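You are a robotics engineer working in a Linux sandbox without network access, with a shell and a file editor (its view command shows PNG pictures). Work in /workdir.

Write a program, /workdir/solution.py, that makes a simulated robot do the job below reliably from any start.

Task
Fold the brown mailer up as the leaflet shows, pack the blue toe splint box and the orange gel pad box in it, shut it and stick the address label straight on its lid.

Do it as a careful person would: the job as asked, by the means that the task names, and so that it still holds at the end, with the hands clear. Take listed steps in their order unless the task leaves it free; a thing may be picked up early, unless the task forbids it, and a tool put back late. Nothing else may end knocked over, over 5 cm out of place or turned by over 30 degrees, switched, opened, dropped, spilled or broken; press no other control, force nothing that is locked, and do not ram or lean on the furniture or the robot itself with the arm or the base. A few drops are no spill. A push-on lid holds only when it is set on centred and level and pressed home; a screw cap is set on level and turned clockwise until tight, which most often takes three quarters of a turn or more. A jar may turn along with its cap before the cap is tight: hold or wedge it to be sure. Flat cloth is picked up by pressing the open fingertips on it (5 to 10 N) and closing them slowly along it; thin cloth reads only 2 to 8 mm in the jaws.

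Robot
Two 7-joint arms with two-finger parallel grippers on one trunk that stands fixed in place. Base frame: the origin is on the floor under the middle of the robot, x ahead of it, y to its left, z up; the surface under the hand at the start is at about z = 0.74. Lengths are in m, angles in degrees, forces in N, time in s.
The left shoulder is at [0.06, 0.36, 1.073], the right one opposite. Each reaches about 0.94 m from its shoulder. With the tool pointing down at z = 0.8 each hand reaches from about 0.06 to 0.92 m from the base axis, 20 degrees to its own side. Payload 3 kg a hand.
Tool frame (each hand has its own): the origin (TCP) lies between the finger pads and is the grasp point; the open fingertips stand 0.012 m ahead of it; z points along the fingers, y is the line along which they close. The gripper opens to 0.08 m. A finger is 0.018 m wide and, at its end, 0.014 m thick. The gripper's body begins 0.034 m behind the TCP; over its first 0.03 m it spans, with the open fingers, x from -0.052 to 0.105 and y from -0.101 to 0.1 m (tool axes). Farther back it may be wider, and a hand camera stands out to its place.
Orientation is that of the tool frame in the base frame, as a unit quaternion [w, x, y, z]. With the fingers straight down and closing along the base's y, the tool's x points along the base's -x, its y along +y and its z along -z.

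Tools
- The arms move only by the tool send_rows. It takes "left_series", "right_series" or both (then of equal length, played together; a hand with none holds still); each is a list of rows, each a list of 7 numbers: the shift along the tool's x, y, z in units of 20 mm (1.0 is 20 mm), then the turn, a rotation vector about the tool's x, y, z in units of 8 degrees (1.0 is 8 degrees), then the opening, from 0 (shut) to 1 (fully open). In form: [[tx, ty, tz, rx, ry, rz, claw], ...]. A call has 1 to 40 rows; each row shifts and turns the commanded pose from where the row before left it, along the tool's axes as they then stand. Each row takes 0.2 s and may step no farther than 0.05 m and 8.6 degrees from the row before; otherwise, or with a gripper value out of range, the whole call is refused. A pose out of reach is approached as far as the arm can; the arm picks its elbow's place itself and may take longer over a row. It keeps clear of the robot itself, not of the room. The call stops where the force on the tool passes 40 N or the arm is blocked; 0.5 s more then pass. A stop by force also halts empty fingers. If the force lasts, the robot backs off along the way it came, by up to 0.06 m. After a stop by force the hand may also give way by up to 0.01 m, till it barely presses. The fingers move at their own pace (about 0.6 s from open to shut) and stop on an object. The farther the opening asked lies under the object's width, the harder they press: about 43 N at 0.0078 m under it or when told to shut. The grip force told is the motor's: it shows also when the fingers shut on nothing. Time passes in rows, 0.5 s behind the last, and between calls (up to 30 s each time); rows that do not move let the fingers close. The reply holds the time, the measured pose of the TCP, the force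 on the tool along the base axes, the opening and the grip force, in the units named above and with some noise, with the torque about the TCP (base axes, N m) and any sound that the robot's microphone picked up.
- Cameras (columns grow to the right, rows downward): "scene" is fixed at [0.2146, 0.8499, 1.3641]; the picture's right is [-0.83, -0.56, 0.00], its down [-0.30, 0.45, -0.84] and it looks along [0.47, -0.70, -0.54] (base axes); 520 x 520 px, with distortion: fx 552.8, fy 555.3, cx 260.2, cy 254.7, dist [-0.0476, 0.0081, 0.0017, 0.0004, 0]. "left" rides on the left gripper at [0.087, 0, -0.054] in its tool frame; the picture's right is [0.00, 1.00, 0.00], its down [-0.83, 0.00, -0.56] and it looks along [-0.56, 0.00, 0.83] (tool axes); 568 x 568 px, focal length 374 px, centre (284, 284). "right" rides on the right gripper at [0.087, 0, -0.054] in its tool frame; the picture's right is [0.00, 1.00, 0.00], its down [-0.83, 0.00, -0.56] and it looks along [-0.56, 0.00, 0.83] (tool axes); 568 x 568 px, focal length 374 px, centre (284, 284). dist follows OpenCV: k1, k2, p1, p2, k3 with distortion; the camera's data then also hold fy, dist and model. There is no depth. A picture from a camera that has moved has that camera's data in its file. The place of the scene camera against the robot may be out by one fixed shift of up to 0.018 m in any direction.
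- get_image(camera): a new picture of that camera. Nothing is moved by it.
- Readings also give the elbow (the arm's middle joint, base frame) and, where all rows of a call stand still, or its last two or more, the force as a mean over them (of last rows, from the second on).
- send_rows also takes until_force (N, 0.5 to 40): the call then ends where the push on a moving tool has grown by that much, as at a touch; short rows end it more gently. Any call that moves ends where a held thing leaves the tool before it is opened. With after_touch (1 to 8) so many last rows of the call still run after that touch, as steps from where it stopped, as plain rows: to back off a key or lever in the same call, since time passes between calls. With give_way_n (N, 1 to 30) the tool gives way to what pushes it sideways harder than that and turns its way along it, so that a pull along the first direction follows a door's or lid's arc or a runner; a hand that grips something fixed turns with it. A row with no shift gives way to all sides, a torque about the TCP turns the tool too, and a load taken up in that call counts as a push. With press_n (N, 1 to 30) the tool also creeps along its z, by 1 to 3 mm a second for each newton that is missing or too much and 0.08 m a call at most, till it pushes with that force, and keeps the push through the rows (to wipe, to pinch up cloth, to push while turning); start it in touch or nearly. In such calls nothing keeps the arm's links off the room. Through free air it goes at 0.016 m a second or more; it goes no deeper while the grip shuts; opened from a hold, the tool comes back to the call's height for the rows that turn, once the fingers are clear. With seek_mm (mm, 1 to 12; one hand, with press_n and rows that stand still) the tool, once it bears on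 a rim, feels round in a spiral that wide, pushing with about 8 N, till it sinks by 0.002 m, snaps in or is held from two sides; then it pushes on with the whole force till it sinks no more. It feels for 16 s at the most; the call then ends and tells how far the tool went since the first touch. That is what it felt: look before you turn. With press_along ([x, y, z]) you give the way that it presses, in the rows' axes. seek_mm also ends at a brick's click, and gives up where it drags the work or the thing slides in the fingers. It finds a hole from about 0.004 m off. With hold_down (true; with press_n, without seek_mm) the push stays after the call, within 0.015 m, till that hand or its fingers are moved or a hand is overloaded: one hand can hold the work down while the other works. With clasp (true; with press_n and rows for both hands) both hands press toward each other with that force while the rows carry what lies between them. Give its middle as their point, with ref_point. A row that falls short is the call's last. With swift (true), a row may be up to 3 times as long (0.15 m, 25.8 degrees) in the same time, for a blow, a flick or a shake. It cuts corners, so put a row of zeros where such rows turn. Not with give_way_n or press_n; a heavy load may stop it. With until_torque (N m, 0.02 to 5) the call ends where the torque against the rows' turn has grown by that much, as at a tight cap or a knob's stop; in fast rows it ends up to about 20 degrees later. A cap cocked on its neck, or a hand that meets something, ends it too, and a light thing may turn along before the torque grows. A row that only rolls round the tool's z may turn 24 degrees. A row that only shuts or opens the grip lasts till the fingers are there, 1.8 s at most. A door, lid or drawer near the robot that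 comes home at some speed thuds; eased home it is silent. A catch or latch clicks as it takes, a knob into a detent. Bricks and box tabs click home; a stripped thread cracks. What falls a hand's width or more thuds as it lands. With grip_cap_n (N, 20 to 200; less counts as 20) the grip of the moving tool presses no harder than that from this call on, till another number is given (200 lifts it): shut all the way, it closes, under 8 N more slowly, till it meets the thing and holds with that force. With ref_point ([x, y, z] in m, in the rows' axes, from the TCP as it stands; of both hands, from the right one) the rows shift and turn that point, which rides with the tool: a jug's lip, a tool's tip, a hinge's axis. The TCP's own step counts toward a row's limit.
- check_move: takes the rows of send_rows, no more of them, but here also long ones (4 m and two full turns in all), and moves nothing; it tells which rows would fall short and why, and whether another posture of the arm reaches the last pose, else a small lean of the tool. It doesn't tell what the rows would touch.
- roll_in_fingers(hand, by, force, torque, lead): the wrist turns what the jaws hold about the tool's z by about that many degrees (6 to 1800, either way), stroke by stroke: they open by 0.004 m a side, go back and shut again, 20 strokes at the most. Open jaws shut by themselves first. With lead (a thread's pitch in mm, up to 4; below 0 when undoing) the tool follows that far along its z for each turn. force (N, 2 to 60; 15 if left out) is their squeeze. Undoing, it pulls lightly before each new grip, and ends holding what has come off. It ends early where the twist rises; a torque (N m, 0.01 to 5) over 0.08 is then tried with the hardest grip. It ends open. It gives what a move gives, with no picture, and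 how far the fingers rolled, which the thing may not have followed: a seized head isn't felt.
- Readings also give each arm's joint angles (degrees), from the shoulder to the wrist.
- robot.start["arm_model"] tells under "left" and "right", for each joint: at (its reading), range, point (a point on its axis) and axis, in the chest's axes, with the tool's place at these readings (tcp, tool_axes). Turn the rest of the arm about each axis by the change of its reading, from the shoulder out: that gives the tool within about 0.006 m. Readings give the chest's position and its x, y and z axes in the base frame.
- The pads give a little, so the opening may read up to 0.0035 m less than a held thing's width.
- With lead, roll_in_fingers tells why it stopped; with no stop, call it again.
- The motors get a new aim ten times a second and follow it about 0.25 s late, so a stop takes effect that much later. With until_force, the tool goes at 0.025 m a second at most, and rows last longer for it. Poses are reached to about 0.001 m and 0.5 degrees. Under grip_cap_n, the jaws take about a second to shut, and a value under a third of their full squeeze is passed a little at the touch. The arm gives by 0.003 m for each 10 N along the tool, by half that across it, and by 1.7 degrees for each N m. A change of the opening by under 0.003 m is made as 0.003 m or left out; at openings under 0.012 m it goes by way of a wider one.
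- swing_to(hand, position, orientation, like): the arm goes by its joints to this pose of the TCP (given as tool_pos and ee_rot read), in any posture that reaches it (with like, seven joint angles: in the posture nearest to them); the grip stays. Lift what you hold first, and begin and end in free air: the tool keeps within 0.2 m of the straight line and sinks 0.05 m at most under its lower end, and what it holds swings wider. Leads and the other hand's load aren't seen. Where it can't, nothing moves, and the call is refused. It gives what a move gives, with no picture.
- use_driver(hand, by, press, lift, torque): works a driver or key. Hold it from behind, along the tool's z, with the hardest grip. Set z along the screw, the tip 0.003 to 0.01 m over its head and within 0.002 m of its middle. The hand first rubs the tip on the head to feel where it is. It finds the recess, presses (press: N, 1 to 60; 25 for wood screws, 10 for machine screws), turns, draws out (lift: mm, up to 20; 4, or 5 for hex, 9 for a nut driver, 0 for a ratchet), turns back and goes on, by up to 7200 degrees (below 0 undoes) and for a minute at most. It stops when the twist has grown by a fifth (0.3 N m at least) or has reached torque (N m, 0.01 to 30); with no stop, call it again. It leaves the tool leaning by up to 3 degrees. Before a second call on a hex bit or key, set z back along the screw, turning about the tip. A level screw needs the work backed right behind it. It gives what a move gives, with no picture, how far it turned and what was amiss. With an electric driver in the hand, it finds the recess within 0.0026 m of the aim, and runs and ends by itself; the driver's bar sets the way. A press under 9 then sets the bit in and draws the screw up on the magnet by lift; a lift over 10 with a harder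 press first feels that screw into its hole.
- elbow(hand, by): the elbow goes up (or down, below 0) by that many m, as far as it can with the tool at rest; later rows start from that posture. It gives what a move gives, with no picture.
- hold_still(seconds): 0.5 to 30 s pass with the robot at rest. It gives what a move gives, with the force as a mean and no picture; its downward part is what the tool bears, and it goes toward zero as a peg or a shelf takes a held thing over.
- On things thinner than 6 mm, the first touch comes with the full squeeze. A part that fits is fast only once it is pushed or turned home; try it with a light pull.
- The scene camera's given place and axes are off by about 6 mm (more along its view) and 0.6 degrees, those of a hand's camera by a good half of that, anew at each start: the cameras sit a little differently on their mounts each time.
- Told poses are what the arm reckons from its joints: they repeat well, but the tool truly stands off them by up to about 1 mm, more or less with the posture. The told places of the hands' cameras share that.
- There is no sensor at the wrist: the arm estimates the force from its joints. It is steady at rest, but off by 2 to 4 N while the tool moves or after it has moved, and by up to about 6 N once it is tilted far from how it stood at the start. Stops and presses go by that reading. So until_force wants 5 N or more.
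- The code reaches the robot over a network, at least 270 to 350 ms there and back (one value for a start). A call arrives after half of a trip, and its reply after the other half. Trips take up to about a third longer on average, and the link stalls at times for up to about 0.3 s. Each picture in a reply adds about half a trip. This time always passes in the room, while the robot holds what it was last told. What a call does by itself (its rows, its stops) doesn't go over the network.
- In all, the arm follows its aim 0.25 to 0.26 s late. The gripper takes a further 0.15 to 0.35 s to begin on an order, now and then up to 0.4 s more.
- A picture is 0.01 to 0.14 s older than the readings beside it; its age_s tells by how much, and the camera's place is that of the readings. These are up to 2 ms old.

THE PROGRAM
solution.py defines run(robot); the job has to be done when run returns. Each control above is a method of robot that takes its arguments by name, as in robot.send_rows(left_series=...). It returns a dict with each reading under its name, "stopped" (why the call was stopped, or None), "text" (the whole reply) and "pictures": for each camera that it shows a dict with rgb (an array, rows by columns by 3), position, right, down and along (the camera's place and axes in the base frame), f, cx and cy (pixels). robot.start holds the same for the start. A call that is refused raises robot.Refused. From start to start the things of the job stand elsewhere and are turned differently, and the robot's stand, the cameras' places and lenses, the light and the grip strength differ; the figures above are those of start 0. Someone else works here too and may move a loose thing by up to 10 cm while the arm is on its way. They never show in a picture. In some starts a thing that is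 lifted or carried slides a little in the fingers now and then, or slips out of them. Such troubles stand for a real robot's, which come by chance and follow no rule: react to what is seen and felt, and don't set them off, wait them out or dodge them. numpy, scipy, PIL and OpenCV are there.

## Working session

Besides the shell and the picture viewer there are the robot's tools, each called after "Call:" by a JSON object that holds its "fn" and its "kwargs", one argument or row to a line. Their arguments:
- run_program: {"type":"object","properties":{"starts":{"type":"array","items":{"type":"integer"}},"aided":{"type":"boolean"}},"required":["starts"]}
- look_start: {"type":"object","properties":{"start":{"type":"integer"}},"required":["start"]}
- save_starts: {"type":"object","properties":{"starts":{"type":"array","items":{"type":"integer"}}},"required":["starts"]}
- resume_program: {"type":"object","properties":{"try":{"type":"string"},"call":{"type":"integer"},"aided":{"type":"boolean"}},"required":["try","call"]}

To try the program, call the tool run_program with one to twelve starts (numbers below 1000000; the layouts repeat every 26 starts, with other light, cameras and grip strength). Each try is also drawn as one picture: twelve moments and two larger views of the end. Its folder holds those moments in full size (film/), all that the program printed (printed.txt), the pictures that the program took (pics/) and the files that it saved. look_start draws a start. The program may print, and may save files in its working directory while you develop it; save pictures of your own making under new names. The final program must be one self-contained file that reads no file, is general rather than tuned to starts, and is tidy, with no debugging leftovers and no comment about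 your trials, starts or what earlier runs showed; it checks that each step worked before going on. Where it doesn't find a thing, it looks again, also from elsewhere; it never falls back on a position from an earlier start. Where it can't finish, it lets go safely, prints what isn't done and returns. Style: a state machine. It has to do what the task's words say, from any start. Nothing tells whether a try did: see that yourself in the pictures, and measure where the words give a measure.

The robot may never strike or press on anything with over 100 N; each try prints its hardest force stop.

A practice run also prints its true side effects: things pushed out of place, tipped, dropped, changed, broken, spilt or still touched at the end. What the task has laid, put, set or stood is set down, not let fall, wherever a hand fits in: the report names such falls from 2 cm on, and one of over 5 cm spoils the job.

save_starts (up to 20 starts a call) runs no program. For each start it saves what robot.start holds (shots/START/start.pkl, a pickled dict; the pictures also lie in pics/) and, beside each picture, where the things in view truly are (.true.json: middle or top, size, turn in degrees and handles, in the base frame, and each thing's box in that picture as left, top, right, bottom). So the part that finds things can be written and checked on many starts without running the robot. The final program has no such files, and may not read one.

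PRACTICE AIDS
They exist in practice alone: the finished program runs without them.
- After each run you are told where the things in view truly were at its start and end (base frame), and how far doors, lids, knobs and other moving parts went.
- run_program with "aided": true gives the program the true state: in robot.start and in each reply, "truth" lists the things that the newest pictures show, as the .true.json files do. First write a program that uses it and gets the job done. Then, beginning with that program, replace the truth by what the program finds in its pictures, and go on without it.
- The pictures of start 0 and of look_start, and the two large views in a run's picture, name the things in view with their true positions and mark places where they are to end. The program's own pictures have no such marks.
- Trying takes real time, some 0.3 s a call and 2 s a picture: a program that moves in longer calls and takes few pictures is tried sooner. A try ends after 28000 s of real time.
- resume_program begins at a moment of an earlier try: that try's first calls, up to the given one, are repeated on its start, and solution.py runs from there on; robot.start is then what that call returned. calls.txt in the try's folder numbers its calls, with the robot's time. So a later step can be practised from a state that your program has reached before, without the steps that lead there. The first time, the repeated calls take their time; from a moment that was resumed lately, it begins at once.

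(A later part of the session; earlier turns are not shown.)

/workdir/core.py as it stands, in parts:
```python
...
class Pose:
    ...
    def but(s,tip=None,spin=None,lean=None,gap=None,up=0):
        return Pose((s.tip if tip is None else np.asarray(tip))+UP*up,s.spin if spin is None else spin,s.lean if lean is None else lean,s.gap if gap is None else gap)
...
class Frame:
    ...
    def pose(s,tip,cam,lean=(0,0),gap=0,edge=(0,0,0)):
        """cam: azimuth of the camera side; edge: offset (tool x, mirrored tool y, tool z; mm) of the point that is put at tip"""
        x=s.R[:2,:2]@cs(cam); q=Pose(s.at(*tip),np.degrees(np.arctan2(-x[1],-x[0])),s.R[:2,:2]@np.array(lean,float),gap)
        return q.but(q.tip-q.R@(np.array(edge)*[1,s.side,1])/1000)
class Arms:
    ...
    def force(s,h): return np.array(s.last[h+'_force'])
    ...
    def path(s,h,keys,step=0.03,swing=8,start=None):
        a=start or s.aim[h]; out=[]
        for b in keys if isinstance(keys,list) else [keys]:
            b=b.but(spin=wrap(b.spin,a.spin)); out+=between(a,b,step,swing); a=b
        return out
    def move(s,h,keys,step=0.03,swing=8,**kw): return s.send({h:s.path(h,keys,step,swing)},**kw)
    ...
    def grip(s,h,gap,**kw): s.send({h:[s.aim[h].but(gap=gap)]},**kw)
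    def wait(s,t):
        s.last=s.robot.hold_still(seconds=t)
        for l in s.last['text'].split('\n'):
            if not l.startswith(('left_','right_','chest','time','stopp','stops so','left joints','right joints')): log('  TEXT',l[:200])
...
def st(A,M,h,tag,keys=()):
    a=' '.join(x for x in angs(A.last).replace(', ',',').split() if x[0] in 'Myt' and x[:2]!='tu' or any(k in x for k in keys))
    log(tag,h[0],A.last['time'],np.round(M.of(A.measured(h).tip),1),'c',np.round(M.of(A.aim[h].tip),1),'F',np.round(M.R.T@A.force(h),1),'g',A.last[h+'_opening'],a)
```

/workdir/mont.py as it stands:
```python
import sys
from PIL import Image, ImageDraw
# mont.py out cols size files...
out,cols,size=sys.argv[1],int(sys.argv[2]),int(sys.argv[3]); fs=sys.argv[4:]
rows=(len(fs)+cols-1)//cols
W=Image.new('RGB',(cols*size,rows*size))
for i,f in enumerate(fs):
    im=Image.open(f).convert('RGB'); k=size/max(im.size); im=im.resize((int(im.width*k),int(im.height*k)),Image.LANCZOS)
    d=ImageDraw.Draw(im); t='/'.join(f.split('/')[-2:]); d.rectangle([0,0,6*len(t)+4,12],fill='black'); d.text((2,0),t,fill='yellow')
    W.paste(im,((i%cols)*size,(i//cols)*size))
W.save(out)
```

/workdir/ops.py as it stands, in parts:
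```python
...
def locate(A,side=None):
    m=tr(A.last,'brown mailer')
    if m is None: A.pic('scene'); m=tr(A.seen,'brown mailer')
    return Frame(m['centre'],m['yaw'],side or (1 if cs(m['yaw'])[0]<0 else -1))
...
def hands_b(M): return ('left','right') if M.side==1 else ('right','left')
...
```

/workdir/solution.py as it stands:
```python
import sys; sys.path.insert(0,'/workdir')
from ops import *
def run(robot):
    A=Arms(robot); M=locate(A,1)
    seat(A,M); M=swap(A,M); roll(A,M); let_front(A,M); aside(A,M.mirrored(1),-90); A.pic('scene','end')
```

```bash
cd /workdir && cat ops.py && cat lib.py && cat last.sh && cat geom.py
```

```text
from core import *
def locate(A,side=None):
    m=tr(A.last,'brown mailer')
    if m is None: A.pic('scene'); m=tr(A.seen,'brown mailer')
    return Frame(m['centre'],m['yaw'],side or (1 if cs(m['yaw'])[0]<0 else -1))
def drag(A,h,c,yaw,u=124,gain=1.06):
    N=Frame(c,yaw)
    for k in range(8):
        M=locate(A,1); dy=wrap(yaw-M.yaw)
        log('drag',A.last['time'],np.round((N.c-M.c)*1000),dy)
        if np.linalg.norm(N.c-M.c)<0.004 and abs(dy)<1.6: break
        f=min(1,100/max(abs(dy),1)); n=int(f*max(abs(dy)/1.8,np.linalg.norm(N.at(u,0)-M.at(u,0))/0.008))+2
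        q=M.pose((u,0,9),180,gap=78); want=SPIN_MID[h]/2-gain*f*dy/2
        q=q.but(spin=want+(q.spin-want+90)%180-90); A.travel(30 if k else 70,**{h:q}); A.press(h,21,6)
        a=A.aim[h]; loc=M.of(a.tip)
        A.move(h,[Pose(Frame(M.c+(N.c-M.c)*t,M.yaw+dy*t).at(*loc),a.spin+gain*dy*t,gap=78) for t in f*np.arange(1,n+1)/n]); log('  F',A.force(h))
        A.lift(h,30)
def hands_b(M): return ('left','right') if M.side==1 else ('right','left')
def flap_pose(M,hinge,out,angle,u=72,r=48,lean=25):
    """near bottom edge of the shut fingers on the outer face of a flap hinged at v=hinge"""
    c,s=cs(angle)
    return M.pose((u,hinge+out*(r*c+1.5*s),1.5+r*s-1.5*c),90*out,(0,out*lean),0,edge=(-9,0,0))
def arc(f,a,b,step=8): return [f(t) for t in np.linspace(a,b,max(1,int(np.ceil(abs(b-a)/step)))+1)[1:]]
def link_pose(M,th,phi,alpha,gap=0):
    h=np.array([56.5,1.5])+61.4*cs(th)+109.1*cs(phi)+19*cs(alpha)
    return M.pose((0,*h),0,(0,90-alpha),gap)
def back_wall(A,M):
    F,L=hands_b(M); K=['bW','lid=','tuck','bE']
    A.move(L,A.aim[L].but(tip=A.aim[L].tip+M.R@[0,0.015,0]))
    q=link_pose(M,0,0,88,36)
    A.travel(90,**{L:q.but(tip=q.tip-q.R[:,2]*0.05),F:M.pose((-25,-22,12),-90,(0,-22),80)})
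    A.press(F,22); A.move(L,q,step=0.012); A.grip(L,0); st(A,M,L,'pinched',K)
    def go(keys,tag):
        A.move(L,[link_pose(M,*k) for k in keys],step=0.006); st(A,M,L,tag,K); st(A,M,F,'   ')
    def taut(keys,tag):
        A.move(L,[M.pose((0,*(np.array([56.5,1.5])+r*cs(e)+19*cs(al))),0,(0,90-al),0) for e,r,al in keys],step=0.012); st(A,M,L,tag,K); st(A,M,F,'   ')
    taut([(7,171,90),(15,171,92),(25,171,95),(35,171,98),(48,171,95),(60,171,100),(72,171,98),(84,171,92)],'up')
    A.wait(2); st(A,M,F,'waited')
    taut([(72,171,80),(60,171,70),(48,171,60),(35,171,52),(22,171,46)],'down')
    for r in (163,159,155,151,147,143):
        taut([(22,r,46)],'push')
        if tr(A.last,'brown mailer lid')['now']<-25: break
    else: return
    go([(66,3,55),(78,14,66),(90,25,70)],'90')
    go([(105,33,70),(120,40,68),(135,44,65),(145,46,65)],'145')
    go([(155,46,65)],'155')
    A.wait(20); st(A,M,L,'held',K)
    go([(135,42,65),(115,36,68),(100,31,72),(88,27,78)],'back')
    A.grip(L,36); A.move(L,A.aim[L].but(tip=A.aim[L].tip-A.aim[L].R[:,2]*0.05)); st(A,M,L,'free',K); A.lift(F)
def front_wall(A,M):
    F,L=hands_b(M); K=['fW','fE','bW']
    P=lambda t,r=48: flap_pose(M,-56.5,-1,t,u=72,r=r,lean=np.interp(t,[0,40,90,132],[25,30,40,42]))
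    out=M.pose((72,-127,-14),-90,(0,-25),0,edge=(-9,0,0))
    A.travel(130,**{F:out.but(up=0.13)}); st(A,M,F,'F out',K)
    A.travel(150,**{L:M.pose((-58,4,12),-90,(0,0),80),F:out.but(up=0.03)}); st(A,M,L,'over',K)
    A.press(L,18,gap=8); st(A,M,L,'hold',K)
    A.feel(F,out); A.move(F,P(-16),step=0.012)
    A.move(F,arc(P,-16,40)); st(A,M,F,'40',K)
    A.move(F,arc(P,40,90)); st(A,M,F,'90',K); st(A,M,L,'   ')
    A.move(F,arc(P,90,132)); st(A,M,F,'132',K); st(A,M,L,'   ')
    A.move(F,P(139)); st(A,M,F,'139',K); st(A,M,L,'   ')
    A.wait(28); st(A,M,F,'held',K)
    A.move(F,arc(P,139,70)); st(A,M,F,'off',K)
    A.lift(L,75); st(A,M,L,'free',K)
def hold_pose(M,gap=0,u=-60,lean=(-22,-5)):
    return M.pose((u,-58.8,32),180,lean,gap)
def aside(A,M,cam):
    """worker of M turns to this camera azimuth beside the box"""
    _,W=hands_b(M); a=A.aim[W]; q=M.pose((215,10,100),cam,(0,0),a.gap); q=q.but(spin=wrap(q.spin,SPIN_MID[W]))
    A.move(W,[a.but(up=max(0,q.tip[2]-0.02-a.tip[2])),q.but(spin=a.spin)]); A.send({W:between(A.aim[W],q)})
def take_front(A,M,height=130):
    H,_=hands_b(M); q=hold_pose(M,34); q=q.but(tip=q.tip+M.R@[0,-0.003,0])
    A.travel(height,**{H:q.but(tip=q.tip-q.R[:,2]*0.045)}); A.move(H,q,step=0.015); A.move(H,hold_pose(M,0)); A.stay(H,0.4)
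def slide(A,M,N):
    H,_=hands_b(M); dy=wrap(N.yaw-M.yaw); n=int(max(abs(dy)/6,np.linalg.norm(N.c-M.c)/0.015))+1
    A.move(H,[hold_pose(Frame(M.c+(N.c-M.c)*k,M.yaw+dy*k,M.side)) for k in np.arange(1,n+1)/n])
FRONT_EAR=[(132,-90,30),(141,-61,29),(139,-45,28),(127,-31,26),(112,-22,25),(95,-18,25),(82,-23,25),(73,-28,25)]
BACK_EAR=[(144,108,22),(136,84,22),(135,58,22),(128,38,22),(111,25,22),(92,22,22),(82,27,22),(76,34,22)]
def ears(A,M):
    H,W=hands_b(M); S='R' if M.side==1 else 'L'; K=[S+'fE',S+'bE','bW','fW','lid=']
    for sweep,cam,lean in ((FRONT_EAR,-90,6),(BACK_EAR,180,44)):
        P=[M.pose(p,cam,(lean,0),0) for p in sweep]
        aside(A,M,cam); A.travel(0,**{W:P[0].but(tip=P[0].tip+M.R@[0.04,0,0.02])}); A.move(W,P[0],step=0.015)
        A.move(W,P[1:5],step=0.01); st(A,M,W,'mid',K)
        A.move(W,P[5:],step=0.008); st(A,M,W,'deep',K)
        A.wait(5)
        if cam==-90: A.move(W,[P[6],P[5],P[4].but(up=0.005),P[4].but(up=0.05)],step=0.012)
        else: A.move(W,[P[6],P[5],P[4],P[4].but(tip=P[4].tip+M.R@[0.05,0,0.03])],step=0.012)
        st(A,M,W,'off',K)
def let_front(A,M):
    H,_=hands_b(M); A.grip(H,34); q=A.aim[H]; A.move(H,q.but(tip=q.tip-q.R[:,2]*0.06),step=0.02)
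def swap(A,M):
    """the worker of M takes the front wall; returns the mirrored frame"""
    N=M.mirrored(-M.side); aside(A,M,0); take_front(A,N,0); let_front(A,M); return N
def roll_paths(M):
    def back(u,w,v):
        gap,lean=np.interp(w,[10,70],[20,50]),np.interp(w,[10,70],[28,35])
        return M.pose((u,v,w),-90,(lean,0),gap,edge=(0,gap/2+14.5,0))
    def pad(u,w,lean,gap): return M.pose((u,-6,w),-90,(lean,0),gap,edge=(0,gap/2,0))
    def lifted(t):
        c,s=cs(t); r=np.interp(t,[50,90],[117,108])
        return back(93.2+r*c+1.5*s,1.5+r*s-1.5*c,np.interp(t,[25,75],[-46,-8]))
    enter=[back(232,20,-46),back(232,-12,-46),back(213,-12,-46)]
    up=arc(lifted,-6,90,6)
    over=[back(93.2+46*cs(t)[0]+1.5,62.6+46*cs(t)[1],-8) for t in (102,114,126)]
    down=[pad(*k) for k in ((64,90,33,46),(61,78,28,42),(59,66,22,41),(58,53,14,40),(60,42,7,36),(66,32,2,29),(72,27,0,23),(77,25,0,18))]
    return enter,up,over,down
def roll(A,M):
    H,W=hands_b(M); S='R' if M.side==1 else 'L'; K=[S+'outW',S+'Wtop',S+'inW',S+'fE',S+'bE','bW','fW']
    enter,up,over,down=roll_paths(M)
    aside(A,M,-90); A.travel(0,**{W:enter[0]}); A.feel(W,enter[1]); A.move(W,enter[2],step=0.012); st(A,M,W,'in',K)
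    A.move(W,up); st(A,M,W,'90',K)
    A.move(W,over,step=0.006); st(A,M,W,'126',K)
    seat(A,M)
def seat(A,M):
    H,W=hands_b(M); S='R' if M.side==1 else 'L'; K=[S+'outW',S+'Wtop',S+'inW',S+'fE',S+'bE','bW','fW']
    for q in roll_paths(M)[3]: A.move(W,q,step=0.003,swing=3); st(A,M,W,'d',K)
    P=lambda w,g=18,u=87.5:M.pose((u,-4,w),-90,(0,0),g)
    f0=A.force(W)[2]
    for w in (19,15,13,11):
        A.move(W,P(w),step=0.003); st(A,M,W,'down',K)
        if A.force(W)[2]-f0>15: break
    A.move(W,P(w,12,90),step=0.001); A.stay(W,0.6); st(A,M,W,'12',K)
    A.grip(W,0); A.wait(2); st(A,M,W,'pinch',K); log([k for k in A.last if not k.startswith(('left','right','chest'))])
    A.grip(W,24); A.move(W,P(30,24,90),step=0.006); st(A,M,W,'open',K); A.move(W,P(90,24,90)); st(A,M,W,'up',K)
def wing_pose(M,angle,r=43,lean=25,v=192):
    c,s=cs(angle)
    return M.pose((82+r*c+1.5*s,v,1.5+r*s-1.5*c),0,(lean,0),0,edge=(-9,0,0))
def wing_hold(M,w=11): return M.pose((-30,113,w),180,(-15,0),44)
WK=['wing','tuck','lid=']
def wing(A,M,deep=148):
    W,H=hands_b(M); P=lambda t,r=43: wing_pose(M,t,r)
    out=P(-16,64)
    A.travel(90,**{H:wing_hold(M),W:out.but(up=0.03)}); A.press(H,22); st(A,M,H,'hold',WK)
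    A.feel(W,out); A.move(W,P(-16,45),step=0.012); st(A,M,W,'under',WK)
    A.move(W,arc(P,-16,40)); st(A,M,W,'40',WK)
    A.move(W,arc(P,40,deep)); st(A,M,W,'deep',WK); st(A,M,H,'   '); A.wait(5)
    A.move(W,arc(P,deep,60)); st(A,M,W,'off',WK)
    A.lift(H,15)
def tuck_pose(M,t,r=44): return flap_pose(M,227,1,t,u=np.interp(t,[10,70],[71,32]),r=r)
def tuck_hold(M,w=12): return M.pose((-20,144,w),-90,(0,-24),50)
def tuck(A,M,deep=160):
    F,L=hands_b(M); P=lambda t,r=44: tuck_pose(M,t,r)
    out=M.pose((71,292,-14),90,(0,25),0,edge=(-9,0,0))
    A.travel(90,**{F:tuck_hold(M),L:out.but(up=0.03)})
    A.press(F,22); st(A,M,F,'hold')
    A.feel(L,out); A.move(L,P(-16,48),step=0.012)
    A.move(L,arc(P,-16,40)); st(A,M,L,'40',WK)
    A.move(L,arc(P,40,deep)); st(A,M,L,'deep',WK); st(A,M,F,'   '); A.wait(10)
    A.move(L,arc(P,deep,60)); st(A,M,L,'off',WK)
import numpy as np, cv2, pickle
from scipy.spatial.transform import Rotation as Rot
np.set_printoptions(precision=4,suppress=True,linewidth=200)
def log(*a):
    with open('log.txt','a') as f: print(*a,file=f)
HANDS=('left','right')
def unit(v):
    v=np.asarray(v,float); return v/np.linalg.norm(v)
def rot(axis,deg): return Rot.from_rotvec(unit(axis)*np.radians(deg)).as_matrix()
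def q2R(q): return Rot.from_quat([q[1],q[2],q[3],q[0]]).as_matrix()
def R2q(R):
    q=Rot.from_matrix(R).as_quat(); return [float(q[3]),float(q[0]),float(q[1]),float(q[2])]
DOWN=np.array([[-1.,0,0],[0,1,0],[0,0,-1]])
CAMP=np.array([0.087,0,-0.054])
CAMR=np.array([[0,1,0],unit([-0.827,0,-0.562]),unit([-0.562,0,0.827])]).T
def look_pose(eye,target,down):
    a=unit(np.subtract(target,eye)); d=np.asarray(down,float); d=unit(d-a*(d@a)); r=np.cross(d,a)
    R=np.array([r,d,a]).T@CAMR.T
    return np.asarray(eye)-R@CAMP,R
class Halt(Exception): pass
class Bot:
    def __init__(s,robot):
        s.r=robot; s.last=robot.start; s.cmd={}; s.n=0
        for h in HANDS: s.sync(h); 
        s.g={h:min(1,s.last[h+'_opening']/0.08) for h in HANDS}
    def pose(s,h): return np.array(s.last[h+'_tool_pos']),q2R(s.last[h+'_ee_rot'])
    def sync(s,h): s.cmd[h]=s.pose(h)
    def force(s,h): return np.array(s.last[h+'_force'])
    def rows(s,h,poses):
        p,R=s.cmd[h]; out=[]
        for q,Q,g in poses:
            out.append([*(R.T@(q-p)/0.02),*(np.degrees(Rot.from_matrix(R.T@Q).as_rotvec())/8),float(np.clip(g,0,1))])
            p,R=q,Q
        return [[float(x) for x in r] for r in out]
    def send(s,paths,**kw):
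        n=max(len(v) for v in paths.values())
        paths={h:list(v)+[v[-1]]*(n-len(v)) for h,v in paths.items()}
        for i in range(0,n,40):
            s.last=s.r.send_rows(**{h+'_series':s.rows(h,v[i:i+40]) for h,v in paths.items()},**kw)
            for h,v in paths.items():
                q,Q,g=v[i:i+40][-1]; s.cmd[h]=(q,Q); s.g[h]=g
            for k in s.last:
                if 'reach' in k: log('SHORT',k,s.last[k]); raise Halt(k)
            known=('left_','right_','chest','time','stopp','stops so','left joints','right joints')
            for l in s.last['text'].split('\n'):
                if not l.startswith(known): log('  TEXT',l[:200])
            if s.last['stopped']:
                log('STOP',s.last['stopped'][:75])
                for h in paths: s.sync(h)
                if 'until_force' not in kw or 'limit' in s.last['stopped']: raise Halt(s.last['stopped'])
                return False
        if 'press_n' in kw:
            for h in paths: s.sync(h)
        return True
    def line(s,h,p=None,R=None,g=None,step=0.03,turn=8,start=None,n=None):
        p0,R0=start or s.cmd[h]
        p=p0 if p is None else np.asarray(p,float); R=R0 if R is None else R; g=s.g[h] if g is None else g
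        rv=Rot.from_matrix(R0.T@R).as_rotvec()
        n=n or max(1,int(np.ceil(max(np.linalg.norm(p-p0)/step,np.degrees(np.linalg.norm(rv))/turn))))
        return [(p0+(p-p0)*k/n,R0@Rot.from_rotvec(rv*k/n).as_matrix(),g) for k in range(1,n+1)]
    def go(s,h,p=None,R=None,g=None,step=0.03,turn=8,**kw):
        return s.send({h:s.line(h,p,R,g,step,turn)},**kw)
    def show(s,h,tag=''):
        p,R=s.pose(h); q,Q=s.cmd[h]
        print(tag,h,'t',s.last['time'],'p',p,'err mm',np.round((p-q)*1000,1),'deg',round(np.degrees(Rot.from_matrix(Q.T@R).magnitude()),1),'F',s.force(h),'open',s.last[h+'_opening'],'J',s.last[h+'_joint angles'])
    def pic(s,cam,name=None):
        r=s.r.get_image(camera=cam); p=r['pictures'][cam]
        if name:
            pickle.dump((p,r.get('truth')),open(name+'.pkl','wb')); cv2.imwrite(name+'.png',p['rgb'][:,:,::-1])
        return p

def frame(x,z):
    z=unit(z); x=np.asarray(x,float); x=unit(x-z*(x@z)); return np.array([x,np.cross(z,x),z]).T
class Mailer:
    def __init__(s,c,yaw): s.c=np.array([c[0],c[1],0.74]); s.yaw=yaw; s.R=rot([0,0,1],yaw)
    def P(s,u,v,w): return s.c+s.R@np.array([u,v,w])/1000
    def D(s,u,v,w): return s.R@np.array([u,v,w],float)
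    def inv(s,p): return s.R.T@(p-s.c)*1000
    def tip(s,tip,x,z):
        R=frame(s.D(*x),s.D(*z)); return s.P(*tip)-R[:,2]*0.012,R
def tr(r,name):
    for t in r['truth']:
        if t['name']==name: return t
SH={'left':'L','right':'R','front':'f','back':'b','inner':'in','outer':'out','wall':'W','top':'top','ear':'E','lid':'lid','wing':'wing','tuck':'tuck','flap':''}
def angs(r):
    o=[]
    for t in sorted(r.get('truth',[]),key=lambda t:t['name']):
        if 'now' in t: o.append(''.join(SH.get(w,w) for w in t['name'].split()[2:])+'=%g'%t['now'])
        elif t['name']=='brown mailer': o.append('M%s y%g t%g'%(t['centre'],t['yaw'],t['tilt']))
    return ' '.join(o)

def state(b,M,h,tag,keys=None):
    p,R=b.pose(h); a=angs(b.last)
    if keys: a=' '.join(x for x in a.split() if any(x.startswith(k) for k in keys))
    log(tag,h[0],b.last['time'],np.round(M.inv(p+R[:,2]*0.012),1),'c',np.round(M.inv(b.cmd[h][0]+b.cmd[h][1][:,2]*0.012),1),'F',np.round(M.R.T@b.force(h),1),a)
def corner(M,out,along,s,w,tilt,side=1):
    """finger's near bottom edge at distance s along out, height w; hand leans outward by tilt; side=1: camera outside"""
    o=np.array([*out,0.]); t=np.array([-o[1],o[0],0]); a=np.radians(tilt); up=np.array([0,0,1.])
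    z=-o*np.sin(a)-up*np.cos(a); x=o*np.cos(a)-up*np.sin(a)
    return M.tip(o*s+t*along+up*w+9*x,side*x,z)
#!/bin/bash
cd /workdir; R=$(ls -d runs/* | tail -1); date; echo $R; cat $R/log.txt | cut -c1-${W:-220}; cd $R
[ $# -gt 0 ] && python3 ../../mont.py ../../tmp/a.png ${C:-3} ${S:-480} $(for a in "$@"; do ls $a; done) 2>&1 | tail -1
"""offline geometry: hand, arm and mailer models (mm for the hand and mailer)"""
import numpy as np, cv2, pickle
from functools import lru_cache
from scipy.spatial.transform import Rotation as Rot
from lib import rot, unit, frame, Mailer
I3=np.eye(3)
@lru_cache(None)
def hand_boxes(gap):
    B=[]
    def box(n,x,y,z,R=I3):
        lo=np.array([x[0],y[0],z[0]],float); hi=np.array([x[1],y[1],z[1]],float); B.append((n,(lo+hi)/2,abs(hi-lo)/2,R))
    for s,n in ((1,'+'),(-1,'-')):
        g=gap/2
        box('pad'+n,(-9,9),(s*g,s*(g+14.5)),(-7,12))
        box('fing'+n,(-10,10),(s*(g+2),s*(g+20)),(-16,-7))
        box('fing'+n,(-10.5,10.5),(s*(g+2),s*(g+26)),(-35,-16))
    box('body',(-21,21),(-102,102),(-104,-34)); box('body',(-26,26),(-60,60),(-104,-40)); box('body',(-32,32),(-32,32),(-112,-80))
    box('block',(-54,-28),(-19,19),(-83,-44))
    B.append(('cam',np.array([95.,0,-66]),np.array([15.,18,13]),rot([0,1,0],-34)))
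    B.append(('stalk',np.array([56.,0,-83]),np.array([32.,6,6]),rot([0,1,0],-24)))
    for a in (0,45): B.append(('wrist',np.array([0.,0,-185]),np.array([38.,38,75]),rot([0,0,1],a)))
    box('bump',(-30,30),(0,90),(-152,-112)); box('cable',(-8,8),(-106,0),(-125,-104))
    return B
@lru_cache(None)
def hand_points(gap):
    P=[];N=[]
    for n,c,h,R in hand_boxes(gap):
        st=4 if n[:3] in('pad','fin') else 9
        g=[np.linspace(-x,x,max(2,int(2*x/st)+1)) for x in h]
        X=np.stack(np.meshgrid(*g),-1).reshape(-1,3); X=X[(np.abs(X)>h-1e-6).any(1)]
        P.append(X@R.T+c); N+=[n]*len(X)
    return np.vstack(P),np.array(N)
def hand_sdf(X,gap):
    D=[]
    for n,c,h,R in hand_boxes(gap):
        q=np.abs((X-c)@R)-h; D.append(np.linalg.norm(np.maximum(q,0),axis=1)+np.minimum(q.max(1),0))
    return np.array(D)
def G(g): return int(round(g*80))
def hand_vs_points(pose,X):
    p,R,g=pose; D=hand_sdf((X-p)@R*1000,G(g)); i=np.unravel_index(D.argmin(),D.shape)
    return D[i],hand_boxes(G(g))[i[0]][0],i[1]
def hand_world(pose):
    p,R,g=pose; P,N=hand_points(G(g)); return p+P@R.T/1000,N
def hand_hand(a,b):
    X,N=hand_world(b); d,n,i=hand_vs_points(a,X); return d,n,N[i]
def hand_table(pose,edge):
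    X,N=hand_world(pose); q=np.stack([edge-X[:,0],X[:,2]-0.74],1)*1000
    d=np.linalg.norm(np.maximum(q,0),axis=1)+np.minimum(q.max(1),0); return d.min(),N[d.argmin()]
# ---- mailer: name: parent, hinge point (flat uv), outward direction, polygon (flat uv)
def mirror(P): return [(-u,v) for u,v in P]
def rect(u0,u1,v0,v1): return [(u0,v0),(u1,v0),(u1,v1),(u0,v1)]
PAN={'base':(None,None,None,rect(-93.2,93.2,-56.5,56.5)),
 'fW':('base',(0,-56.5),(0,-1),rect(-90,90,-116.5,-56.5)),'bW':('base',(0,56.5),(0,1),rect(-90,90,56.5,117.9)),
 'lid':('bW',(0,117.9),(0,1),rect(-82,82,117.9,227)),
 'tuck':('lid',(0,227),(0,1),[(-77.5,227),(77.5,227),(77.5,263),(72,276),(60,281),(-60,281),(-72,276),(-77.5,263)])}
EAR=[(0,2.5),(47,2.5),(51,6),(51,43),(26,57.5),(0,58)]
for s,n in ((1,'R'),(-1,'L')):
    m=lambda P:[(s*u,v) for u,v in P]
    PAN[n+'fE']=('fW',(s*89.9,0),(s,0),m([(89.9+a,-56.5-b) for a,b in EAR]))
    PAN[n+'bE']=('bW',(s*89.9,0),(s,0),m([(89.9+a,56.5+b) for a,b in EAR]))
    PAN[n+'lidwing']=('lid',(s*82,0),(s,0),m([(82+a,117.9+b) for a,b in [(0,2),(10,4),(22,11),(33,22),(44,37),(50,48),(51,84),(0,104)]]))
    PAN[n+'outW']=('base',(s*93.2,0),(s,0),m(rect(93.2,154.3,-57.5,57.5)))
    PAN[n+'Wtop']=(n+'outW',(s*154.3,0),(s,0),m(rect(154.3,161.1,-54,54)))
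    PAN[n+'inW']=(n+'Wtop',(s*161.1,0),(s,0),m([(161.1,-54),(220,-51),(220,-40),(222.5,-39),(222.5,-21),(220,-20),(220,20),(222.5,21),(222.5,39),(220,40),(220,51),(161.1,54)]))
def panel_frames(A):
    T={'base':(I3,np.zeros(3))}
    for n,(par,h,o,P) in PAN.items():
        if par is None: continue
        R=rot([o[1],-o[0],0],A.get(n,0)); h=np.array([*h,1.5]); Rp,tp=T[par]; T[n]=(Rp@R,tp+Rp@(h-R@h))
    return T
def flat2box(A,n,u,v,w=1.5):
    R,t=panel_frames(A)[n]; return R@np.array([u,v,w])+t
@lru_cache(None)
def panel_pts(n):
    P=np.array(PAN[n][3],float); o=[]
    for a,b in zip(P,np.roll(P,-1,0)): o+=list(np.linspace(a,b,int(np.linalg.norm(b-a)/2)+2))
    lo,hi=P.min(0),P.max(0)
    o+=[(u,v) for u in np.arange(lo[0],hi[0],5) for v in np.arange(lo[1],hi[1],5) if cv2.pointPolygonTest(P.astype(np.float32),(float(u),float(v)),False)>0]
    return np.c_[np.array(o),np.full(len(o),1.5)]
def hand_mailer(pose,M,A,lim=6):
    out=[]
    for n,(R,t) in panel_frames(A).items():
        X=M.c+(panel_pts(n)@R.T+t)@M.R.T/1000
        D=hand_sdf((X-pose[0])@pose[1]*1000,G(pose[2])).min(1)-1.45; seen={}
        for (bn,*_),d in zip(hand_boxes(G(pose[2])),D):
            bn=bn.rstrip('+-') if pose[2]<0.05 else bn
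            if d<lim: seen[bn]=min(d,seen.get(bn,99))
        out+=['%s/%s%+.0f'%(bn,n,d) for bn,d in seen.items()]
    return out
# ---- arms
AM=pickle.load(open('/workdir/shots/0/start.pkl','rb'))['arm_model']; CH=np.array([0,0,1.073])
class Arm:
    def __init__(s,h):
        m=AM[h]; s.q0=np.radians(m['at']); s.lim=np.radians(m['range']); s.pt=np.array(m['point'])+CH; s.ax=np.array([unit(a) for a in m['axis']])
        s.tcp=np.array(m['tcp'])+CH; s.R=Rot.from_matrix(np.array(m['tool_axes']).T).as_matrix()
    def fk(s,q):
        R=I3; t=np.zeros(3); P=[];A=[]
        Q=Rot.from_rotvec(s.ax*(q-s.q0)[:,None]).as_matrix()
        for i in range(7):
            P.append(R@s.pt[i]+t); A.append(R@s.ax[i]); t=t+R@(s.pt[i]-Q[i]@s.pt[i]); R=R@Q[i]
        return R@s.tcp+t,R@s.R,np.array(P),np.array(A)
    def ik(s,p,R,q,it=40):
        q=q.copy(); mid=s.lim.mean(1); half=(s.lim[:,1]-s.lim[:,0])/2
        for k in range(it):
            x,Q,P,A=s.fk(q); e=np.r_[p-x,0.3*Rot.from_matrix(R@Q.T).as_rotvec()]
            if np.linalg.norm(e)<2e-4 and k>1: break
            J=np.vstack([np.cross(A,x-P).T,0.3*A.T]); Jp=J.T@np.linalg.inv(J@J.T+2e-4*np.eye(6))
            z=(q-mid)/half; g=-0.3*z**7; g[2]-=0.03*q[2]
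            dq=Jp@e+((np.eye(7)-Jp@J)@g if k<it-10 else 0); dq*=min(1,0.3/np.abs(dq).max()); q=np.clip(q+dq,s.lim[:,0],s.lim[:,1])
        return q,np.linalg.norm(e)*1000
    def caps(s,q):
        x,Q,P,A=s.fk(q); w=P[4]; j7=x-Q[:,2]*0.207; e=P[3]
        return [(P[0],e,0.075),(e,e*.35+w*.65,0.075),(e*.35+w*.65,w,0.06),(w-A[5]*0.03,w+A[5]*0.03,0.06),(w,j7,0.052)]
ARM={h:Arm(h) for h in('left','right')}
def caps_pts(c): return np.vstack([np.c_[np.linspace(a,b,8),np.full(8,r)] for a,b,r in c])
def arm_arm(qs,poses):
    C={h:caps_pts(ARM[h].caps(qs[h])) for h in qs}; a,b=C['left'],C['right']
    d=(np.linalg.norm(a[:,None,:3]-b[None,:,:3],axis=2)-a[:,None,3]-b[None,:,3]).min()*1000
    for h,o in(('left','right'),('right','left')):
        p,R,g=poses[h]; d=min(d,(hand_sdf((C[o][:,:3]-p)@R*1000,G(g)).min(0)-C[o][:,3]*1000).min())
    return d
def arm_table(h,q,edge):
    C=caps_pts(ARM[h].caps(q))[8:]; return (C[:,2]-C[:,3]-0.74).min()*1000
def draw(M,A,poses,edge=0.4,qs=None,view=(-60,25),size=480,span=0.55,centre=(0,20,70),extra=()):
    az,el=np.radians(view); a=-(M.R@np.array([np.cos(el)*np.cos(az),np.cos(el)*np.sin(az),np.sin(el)])); r=unit(np.cross(a,[0,0,1])); d=np.cross(a,r); c=M.P(*centre)
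    F=[]
    def quad(P,col,sub=4):
        P=np.array(P)
        if len(P)==4 and sub>1:
            t=np.linspace(0,1,sub+1); g=lambda i,j:(P[0]*(1-t[i])+P[1]*t[i])*(1-t[j])+(P[3]*(1-t[i])+P[2]*t[i])*t[j]
            for i in range(sub):
                for j in range(sub): F.append((np.array([g(i,j),g(i+1,j),g(i+1,j+1),g(i,j+1)]),col,0))
        else: F.append((P,col,1))
    for n,(R,t) in panel_frames(A).items():
        P=np.array(PAN[n][3]); quad(M.c+(np.c_[P,np.full(len(P),1.5)]@R.T+t)@M.R.T/1000,(90,160,210) if n in('base','lid') or 'out' in n else (70,130,190) if n[-1]=='E' or 'wing' in n else (120,185,225))
    for h,(p,R,g) in poses.items():
        for n,cc,hh,Q in hand_boxes(G(g)):
            for ax in range(3):
                for sg in(-1,1):
                    o=[k for k in range(3) if k!=ax]; X=np.zeros((4,3)); X[:,ax]=sg; X[:,o]=[(-1,-1),(1,-1),(1,1),(-1,1)]
                    quad(p+((X*hh)@Q.T+cc)@R.T/1000,(60,60,60) if n[:3] in('pad','cam','blo','sta') else (230,200,200) if h=='left' else (200,230,200),3 if hh.max()>30 else 1)
    im=np.full((size,size,3),255,np.uint8); pr=lambda P:np.int32(np.c_[(P-c)@r,(P-c)@d]/span*size+size/2)
    cv2.fillPoly(im,[pr(np.array([[edge,-.6,.74],[edge,.7,.74],[1.1,.7,.74],[1.1,-.6,.74]]))],(225,225,225))
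    for P,col,ol in sorted(F,key=lambda f:-(f[0].mean(0)@a)):
        n=np.cross(P[1]-P[0],P[2]-P[0]); k=0.6+0.4*abs(unit(n+1e-12)@unit([.3,.5,.8])); cv2.fillPoly(im,[pr(P)],tuple(float(x*k) for x in col))
        if ol: cv2.polylines(im,[pr(P)],True,(0,0,0),1)
    for h,q in (qs or {}).items():
        for p0,p1,rr in ARM[h].caps(q): u=pr(np.array([p0,p1])); cv2.line(im,tuple(map(int,u[0])),tuple(map(int,u[1])),(255,0,0) if h=='left' else (0,160,0),2)
    return im
class Dry:
    """follows key poses offline and reports clearances"""
    def __init__(s,M,edge):
        s.M=M; s.edge=edge; s.q={h:ARM[h].q0.copy() for h in ARM}; s.pose={h:(*ARM[h].fk(s.q[h])[:2],1) for h in ARM}; s.A={}; s.ims=[]
    def step(s,tag,A=None,pic=None,quiet=False,**poses):
        s.A.update(A or {}); o=[]
        for h,(p,R,g) in poses.items():
            p0,R0,_=s.pose[h]; rv=Rot.from_matrix(R0.T@R).as_rotvec(); n=int(max(np.linalg.norm(p-p0)/0.04,np.linalg.norm(rv)/0.15))+1
            for k in range(1,n+1): s.q[h],e=ARM[h].ik(p0+(p-p0)*k/n,R0@Rot.from_rotvec(rv*k/n).as_matrix(),s.q[h])
            s.pose[h]=(p,R,g)
            if e>1: o.append('%s UNREACHED %.0f'%(h[0],e))
        d,a,b=hand_hand(s.pose['left'],s.pose['right'])
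        if d<25: o.append('HH %s/%s %.0f'%(a,b,d))
        d=arm_arm(s.q,s.pose)
        if d<25: o.append('AA %.0f'%d)
        for h in ARM:
            c=hand_mailer(s.pose[h],s.M,s.A); d,n=hand_table(s.pose[h],s.edge)
            if d<6 and not(n[:3]=='pad' and d>1): c.append('%s/table%+.0f'%(n,d))
            if arm_table(h,s.q[h],s.edge)<10: c.append('ARM LOW')
            if c or h in poses: o.append(h[0].upper()+':'+' '.join(c)+(' J'+','.join('%.0f'%x for x in np.degrees(s.q[h])) if h in poses and not quiet else ''))
        print(tag,' | '.join(o))
        if pic:
            im=draw(s.M,s.A,s.pose,s.edge,s.q,view=pic); cv2.putText(im,str(tag),(3,14),0,0.5,(0,0,255)); s.ims.append(im)
    def save(s,cols=4):
        ims=s.ims+[s.ims[0]*0]*(-len(s.ims)%cols); cv2.imwrite('/workdir/tmp/a.png',np.vstack([np.hstack(ims[i:i+cols]) for i in range(0,len(ims),cols)]))
```

```bash
cd /workdir && cat runs/044_start9/log.txt | cut -c1-230; echo; cat runs/042_start9/log.txt | cut -c1-230 | tail -22; echo; cat runs/032_start8/log.txt | cut -c1-230; cat runs/032_start8/solution.py; ls runs/044_start9 runs/044_start9/*
```

```text
d r 454.8 [84.1 -5.9 77.1] c [83.3 -6.  77.5] F [ 2.2 -2.3  1.3] g 0.0462 M[0.429,0.08,0.742] y-89 t1 fW=83.9 RbE=95.4 RfE=103.8 RinW=12.1 RoutW=91.5 RWtop=38.3
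d r 456.5 [79.8 -5.8 68.8] c [79.5 -6.  68.1] F [ 0.5 -1.6  3.1] g 0.0431 M[0.429,0.079,0.742] y-90 t0 bW=76.6 fW=84.4 RbE=95.4 RfE=92.2 RinW=12.8 RoutW=90.6 RWtop=55.1
d r 458.7 [77.9 -5.5 59.2] c [78.  -6.  58.3] F [-0.3 -2.5  2.8] g 0.0405 M[0.429,0.079,0.742] y-90 t0 bW=77.2 fW=84.5 RbE=95.9 RfE=89.4 RinW=21.1 RoutW=89 RWtop=69.5
d r 460.4 [77.4 -5.2 50.5] c [77.4 -6.  48.2] F [ 0.3 -1.4  4.3] g 0.0403 M[0.429,0.079,0.742] y-90 t0 bW=77.5 fW=84.6 RbE=97.7 RfE=91.6 RinW=46.5 RoutW=90.5 RWtop=64.8
d r 461.9 [77.3 -6.  40.6] c [77.9 -6.  39.8] F [-0.  -0.8  2.7] g 0.0374 M[0.428,0.079,0.742] y-90 t0 bW=77.5 fW=84.7 RbE=93.9 RfE=89.5 RinW=69.2 RoutW=89.8 RWtop=60.8
d r 463.8 [80.6 -5.2 32.6] c [80.5 -6.  31.5] F [1.6 0.1 4.4] g 0.0286 M[0.428,0.079,0.742] y-90 t0 bW=77.9 fW=84.8 RbE=92.5 RfE=89.7 RinW=94.6 RoutW=90.1 RWtop=54.7
d r 465.7 [83.8 -5.2 30.7] c [83.5 -6.  27. ] F [ 3.9 -1.5 11. ] g 0.0213 M[0.428,0.079,0.742] y-90 t0 bW=78.4 fW=84.9 RbE=91.6 RfE=89.8 RinW=108.1 RoutW=90.3 RWtop=51.1
d r 467.4 [85.3 -5.2 29. ] c [86. -6. 25.] F [ 1.2 -2.6 12. ] g 0.0194 M[0.428,0.079,0.742] y-90 t0 bW=79 fW=84.9 RbE=90.1 RfE=89.5 RinW=111.2 RoutW=89.8 RWtop=52.5
down r 468.9 [85.9 -3.7 21.7] c [87.5 -4.  19. ] F [-0.1 -2.7  7.9] g 0.0187 M[0.428,0.079,0.742] y-90 t0 bW=79.5 fW=84.8 RbE=89.4 RfE=89.5 RinW=112.5 RoutW=89.5 RWtop=54.7
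down r 470.2 [86.2 -3.4 21.1] c [87.5 -4.  15. ] F [ 3.5 -5.  16.8] g 0.0189 M[0.428,0.079,0.742] y-90 t0 bW=80 fW=84.8 RbE=89.4 RfE=89.4 RinW=111.6 RoutW=89.5 RWtop=55.6
down r 471.2 [86.4 -3.2 20.9] c [87.5 -4.  13. ] F [ 0.9 -4.1 18.3] g 0.0189 M[0.429,0.079,0.742] y-90 t0 bW=80.3 fW=84.7 RbE=89.4 RfE=89.4 RinW=110.1 RoutW=89.5 RWtop=57.5
down r 472.3 [86.2 -3.  20.7] c [87.5 -4.  11. ] F [ 4.  -7.2 24.3] g 0.0191 M[0.429,0.079,0.742] y-90 t0 bW=80.6 fW=84.6 RbE=89.4 RfE=89.4 RinW=108 RoutW=89.4 RWtop=59.7
STOP stopped in row 3 (right hand): the held thing left the tool; the commanded pose is now the

deep r 402.3 [ 73.  -28.   24.9] c [ 73. -28.  25.] F [0.5 0.9 0.5] g 0.0 M[0.428,0.079,0.742] y-90 t0 bW=75.9 fW=84.8 lid=-59 RbE=-22.5 RfE=150.7
off r 411.0 [111.7 -21.7  74.9] c [112. -22.  75.] F [ 0.4 -1.6  0.3] g 0.0 M[0.428,0.079,0.742] y-90 t0 bW=75.9 fW=84.8 lid=-59 RbE=-22.5 RfE=88.3
mid r 423.1 [111.2  24.4  21.7] c [111.  25.  22.] F [ 0.5  0.4 -0.4] g 0.0 M[0.427,0.078,0.742] y-91 t0 bW=89 fW=85.4 lid=-59.1 RbE=74.1 RfE=88.2
deep r 425.4 [76.2 33.9 22.8] c [76. 34. 22.] F [ 0.1 -1.3 -0.5] g 0.0 M[0.429,0.08,0.742] y-89 t0 bW=80.3 fW=84.5 lid=-59.1 RbE=135.3 RfE=88.2
off r 433.9 [161.4  24.2  52.4] c [161.  25.  52.] F [ 0.  -1.5 -0.9] g 0.0 M[0.428,0.079,0.742] y-90 t0 bW=79.5 fW=84.7 lid=-59.1 RbE=78.3 RfE=88.2
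in r 445.5 [234.5 -46.2 -22.8] c [234.6 -46.  -23.5] F [ 0.9 -1.   0. ] g 0.0194 M[0.428,0.079,0.742] y-90 t0 bW=78.8 fW=84.7 RbE=78.2 RfE=88.2 RinW=-0 RoutW=0.2
40 r 447.9 [220.7 -38.8  47.5] c [220.9 -37.6  46.6] F [ 0.4 -0.6 -1.4] g 0.0495 M[0.429,0.08,0.742] y-89 t0 bW=78.6 fW=84.2 RbE=78.2 RfE=88.2 RinW=9.1 RoutW=27.6
90 r 450.5 [126.7  -8.7  87.5] c [127.1  -8.   86.8] F [ 0.9 -1.9 -0.8] g 0.0495 M[0.428,0.079,0.742] y-90 t0 bW=76.5 fW=84.4 RbE=87.9 RfE=88.6 RinW=5.9 RoutW=84.6
126 r 452.6 [100.1  -8.3  78.7] c [100.   -8.   77.2] F [ 0.7 -1.8  2.3] g 0.0495 M[0.429,0.079,0.742] y-90 t0 bW=76.5 fW=84.6 RbE=91.2 RfE=90.6 RinW=13.4 RoutW=90.5
over r 454.6 [75.6 -8.5 67.2] c [75.5 -8.  65.7] F [ 0.8 -0.8  2.9] g 0.0495 M[0.429,0.079,0.742] y-90 t0 bW=76.6 fW=84.5 RbE=96.6 RfE=102.6 RinW=12.7 RoutW=91.3
d r 457.9 [75.  -8.1 28.2] c [75.  -8.  25.7] F [-0.9 -2.4  2.3] g 0.0497 M[0.429,0.079,0.742] y-90 t0 bW=77.5 fW=84.7 RbE=95.1 RfE=89.9 RinW=67.6 RoutW=90.3
d r 461.5 [87.6 -8.4 27.3] c [88.8 -8.  26. ] F [-3.  -2.4  0.4] g 0.0156 M[0.428,0.078,0.742] y-90 t1 bW=78.5 fW=84.3 RbE=89.4 RfE=89.5 RinW=114.6 RoutW=89.7
home r 464.7 [89.5 -8.3 26.4] c [89.7 -8.  26. ] F [-0.3 -2.4 -0.9] g 0.0088 M[0.428,0.079,0.742] y-90 t0 bW=79.9 fW=84.3 RbE=90 RfE=89.9 RinW=122.4 RoutW=90.5
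pinch r 475.8 [89.8 -6.4 26.5] c [89.8 -6.  26. ] F [-1.1 -2.4 -0.7] g 0.0088 M[0.428,0.079,0.742] y-90 t0 bW=81.1 fW=84.6 RbE=89.9 RfE=89.9 RinW=121.1 RoutW=90.4
down r 481.8 [89.1 -6.4 21.2] c [89.8 -6.  19. ] F [-2.  -0.9  1. ] g 0.0121 M[0.428,0.078,0.742] y-90 t0 bW=81.3 fW=84.9 RbE=89.8 RfE=89.9 RinW=119.9 RoutW=90.3
down r 483.1 [88.6 -5.8 20.7] c [89.8 -6.  15. ] F [-0.6 -2.6 11. ] g 0.0121 M[0.428,0.079,0.742] y-90 t0 bW=81.5 fW=85 RbE=89.8 RfE=89.8 RinW=115.9 RoutW=90.2
down r 484.3 [88.5 -5.8 20.3] c [89.8 -6.  13. ] F [ 0.6 -4.  14.2] g 0.0123 M[0.428,0.079,0.742] y-90 t0 bW=81.8 fW=84.9 RbE=89.6 RfE=89.6 RinW=111.5 RoutW=90.1
down r 485.4 [88.5 -5.7 20. ] c [89.8 -6.  11. ] F [ 1.5 -4.8 19.4] g 0.0125 M[0.428,0.079,0.742] y-90 t0 bW=82 fW=84.9 RbE=89.6 RfE=89.6 RinW=109 RoutW=90
down r 486.5 [88.2 -5.6 19.7] c [89.8 -6.   9. ] F [ 2.9 -6.1 24.5] g 0.0128 M[0.428,0.079,0.742] y-90 t0 bW=82.3 fW=84.8 RbE=89.6 RfE=89.6 RinW=106.3 RoutW=90
wait r 490.3 [88.1 -5.2 19.7] c [89.8 -6.   9. ] F [ 2.4 -4.9 24.8] g 0.0128 M[0.428,0.079,0.742] y-90 t0 bW=82.5 fW=84.7 RbE=89.6 RfE=89.6 RinW=106.1 RoutW=90
open r 493.7 [89.6 -6.  27.3] c [89.8 -6.  26. ] F [-1.8 -0.3 -0.1] g 0.0304 M[0.428,0.079,0.742] y-90 t0 bW=82.5 fW=84.7 RbE=89.3 RfE=89.4 RinW=105.6 RoutW=89.1
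STOP stopped in row 3 (right hand): the force on the tool passed its limit at 46 N (the reading

shut r 304.1 [92.3  0.8 23.5] c [89.8 -0.  26. ] F [-1.8 -1.4 -0.7] g 0.013 M[0.466,0.11,0.742] y-89 t0 bW=81.6 fW=84.8 RbE=90 RfE=90 RinW=120.2 RoutW=90.5 RWtop=59.3
down r 305.1 [91.9  1.  20.7] c [89.8 -0.  22. ] F [-1.8 -1.3  2. ] g 0.0126 M[0.465,0.11,0.742] y-89 t0 bW=81.6 fW=84.8 RbE=90 RfE=90 RinW=119.7 RoutW=90.4 RWtop=59.7
down r 306.2 [91.9  1.  20.6] c [89.8 -0.  19. ] F [-1.4 -1.4  8.2] g 0.0126 M[0.465,0.11,0.742] y-89 t0 bW=81.7 fW=84.8 RbE=90 RfE=90 RinW=119.1 RoutW=90.4 RWtop=60.4
down r 307.2 [91.8  1.1 20.4] c [89.8 -0.  17. ] F [-2.1 -4.5 14.1] g 0.0126 M[0.465,0.11,0.742] y-89 t0 bW=81.8 fW=84.8 RbE=89.8 RfE=89.8 RinW=116.4 RoutW=90.3 RWtop=63.3
down r 308.2 [91.6  1.1 20. ] c [89.8 -0.  15. ] F [-1.2 -6.6 19.5] g 0.0126 M[0.466,0.11,0.742] y-89 t0 bW=82 fW=84.8 RbE=89.6 RfE=89.7 RinW=113.2 RoutW=90.1 RWtop=66.5
down r 309.3 [91.4  1.2 19.7] c [89.8 -0.  13. ] F [-1.2 -7.1 21.1] g 0.0126 M[0.466,0.11,0.742] y-89 t0 bW=82.3 fW=84.7 RbE=89.6 RfE=89.7 RinW=109.9 RoutW=90 RWtop=69.7
down r 310.3 [90.9  1.4 19. ] c [89.8 -0.  11. ] F [-0.8 -8.6 25.3] g 0.0126 M[0.466,0.11,0.742] y-89 t0 bW=82.7 fW=84.7 RbE=89.6 RfE=89.7 RinW=102.8 RoutW=90.1 RWtop=76.4
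wait r 314.1 [91.   1.6 17.5] c [89.8 -0.  11. ] F [-1.4 -7.5 21.8] g 0.0122 M[0.466,0.11,0.742] y-89 t0 bW=86.8 fW=85.1 RbE=89.5 RfE=89.5 RinW=89.4 RoutW=89.5 RWtop=91
pinch r 317.4 [90.4  1.8 17.4] c [89.8 -0.  11. ] F [-4.4  0.7 19.4] g 0.0094 M[0.466,0.11,0.742] y-89 t0 bW=87.1 fW=85.4 RbE=89.6 RfE=89.6 RinW=89.4 RoutW=90 RWtop=91.1
open r 321.0 [93.1  1.  27.3] c [89.8 -0.  30. ] F [0.7 0.2 0.2] g 0.0302 M[0.465,0.111,0.742] y-89 t1 bW=87.5 fW=86.3 RbE=89.5 RfE=89.5 RinW=89.5 RoutW=89.5 RWtop=89.9
import sys; sys.path.insert(0,'/workdir')
from ops import *
def run(robot):
    A=Arms(robot); M=locate(A,1); H,W=hands_b(M)
    K=['RoutW','RWtop','RinW','RfE','RbE','bW','fW']
    P=lambda w,g:M.pose((89.8,0,w),-90,(0,0),g)
    A.move(W,P(28,26)); A.move(W,P(26,16)); A.move(W,P(26,12));A.stay(W,0.6); st(A,M,W,'shut',K)
    for w in (22,19,17,15,13,11,9):
        A.move(W,P(w,12)); st(A,M,W,'down',K)
        if A.force(W)[2]>24: break
    A.wait(3); st(A,M,W,'wait',K)
    A.grip(W,0); A.stay(W,1); st(A,M,W,'pinch',K)
    A.grip(W,30); A.move(W,P(30,30)); st(A,M,W,'open',K); A.pic(W,'home')
runs/044_start9/calls.txt
runs/044_start9/film.png
runs/044_start9/log.txt
runs/044_start9/printed.txt
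runs/044_start9/solution.py

runs/044_start9:
calls.txt
film
film.png
log.txt
printed.txt
solution.py

runs/044_start9/film:
00_372s.png
01_372s.png
02_394s.png
03_394s.png
04_416s.png
05_416s.png
06_440s.png
07_440s.png
08_464s.png
09_464s.png
10_475s.png
11_475s.png
```

```bash
cd /workdir && tail -16 runs/044_start9/calls.txt | cut -c1-200; cat > solution.py <<'E'
import sys; sys.path.insert(0,'/workdir')
from ops import *
def run(robot):
    A=Arms(robot); M=locate(A,1); H,W=hands_b(M)
    S='R'; K=[S+'outW',S+'Wtop',S+'inW',S+'fE',S+'bE','bW','fW']
    A.aim[W]=A.aim[W].but(gap=18)
    P=lambda w,g=18,u=87.5:M.pose((u,-2,w),-90,(0,0),g)
    f0=A.force(W)[2]
    for w in (19,15,13):
        A.move(W,P(w),step=0.003); st(A,M,W,'down',K)
    A.grip(W,0); st(A,M,W,'pinch',K)
    for k in range(3):
        A.wait(1); st(A,M,W,'wait',K)
    A.grip(W,12); st(A,M,W,'12',K)
    for k in range(3):
        A.wait(1); st(A,M,W,'wait',K)
    A.grip(W,24); A.move(W,P(30,24,90),step=0.006); st(A,M,W,'open',K); A.move(W,P(90,24,90)); st(A,M,W,'up',K)
E
```

```text
153 447.9 s send_rows
154 450.5 s send_rows
155 452.6 s send_rows
156 454.8 s send_rows
157 456.5 s send_rows
158 458.7 s send_rows
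159 460.4 s send_rows
160 461.9 s send_rows
161 463.8 s send_rows
162 465.7 s send_rows
163 467.4 s send_rows
164 468.9 s send_rows
165 470.2 s send_rows
166 471.2 s send_rows
167 472.3 s send_rows
168 474.7 s send_rows
```

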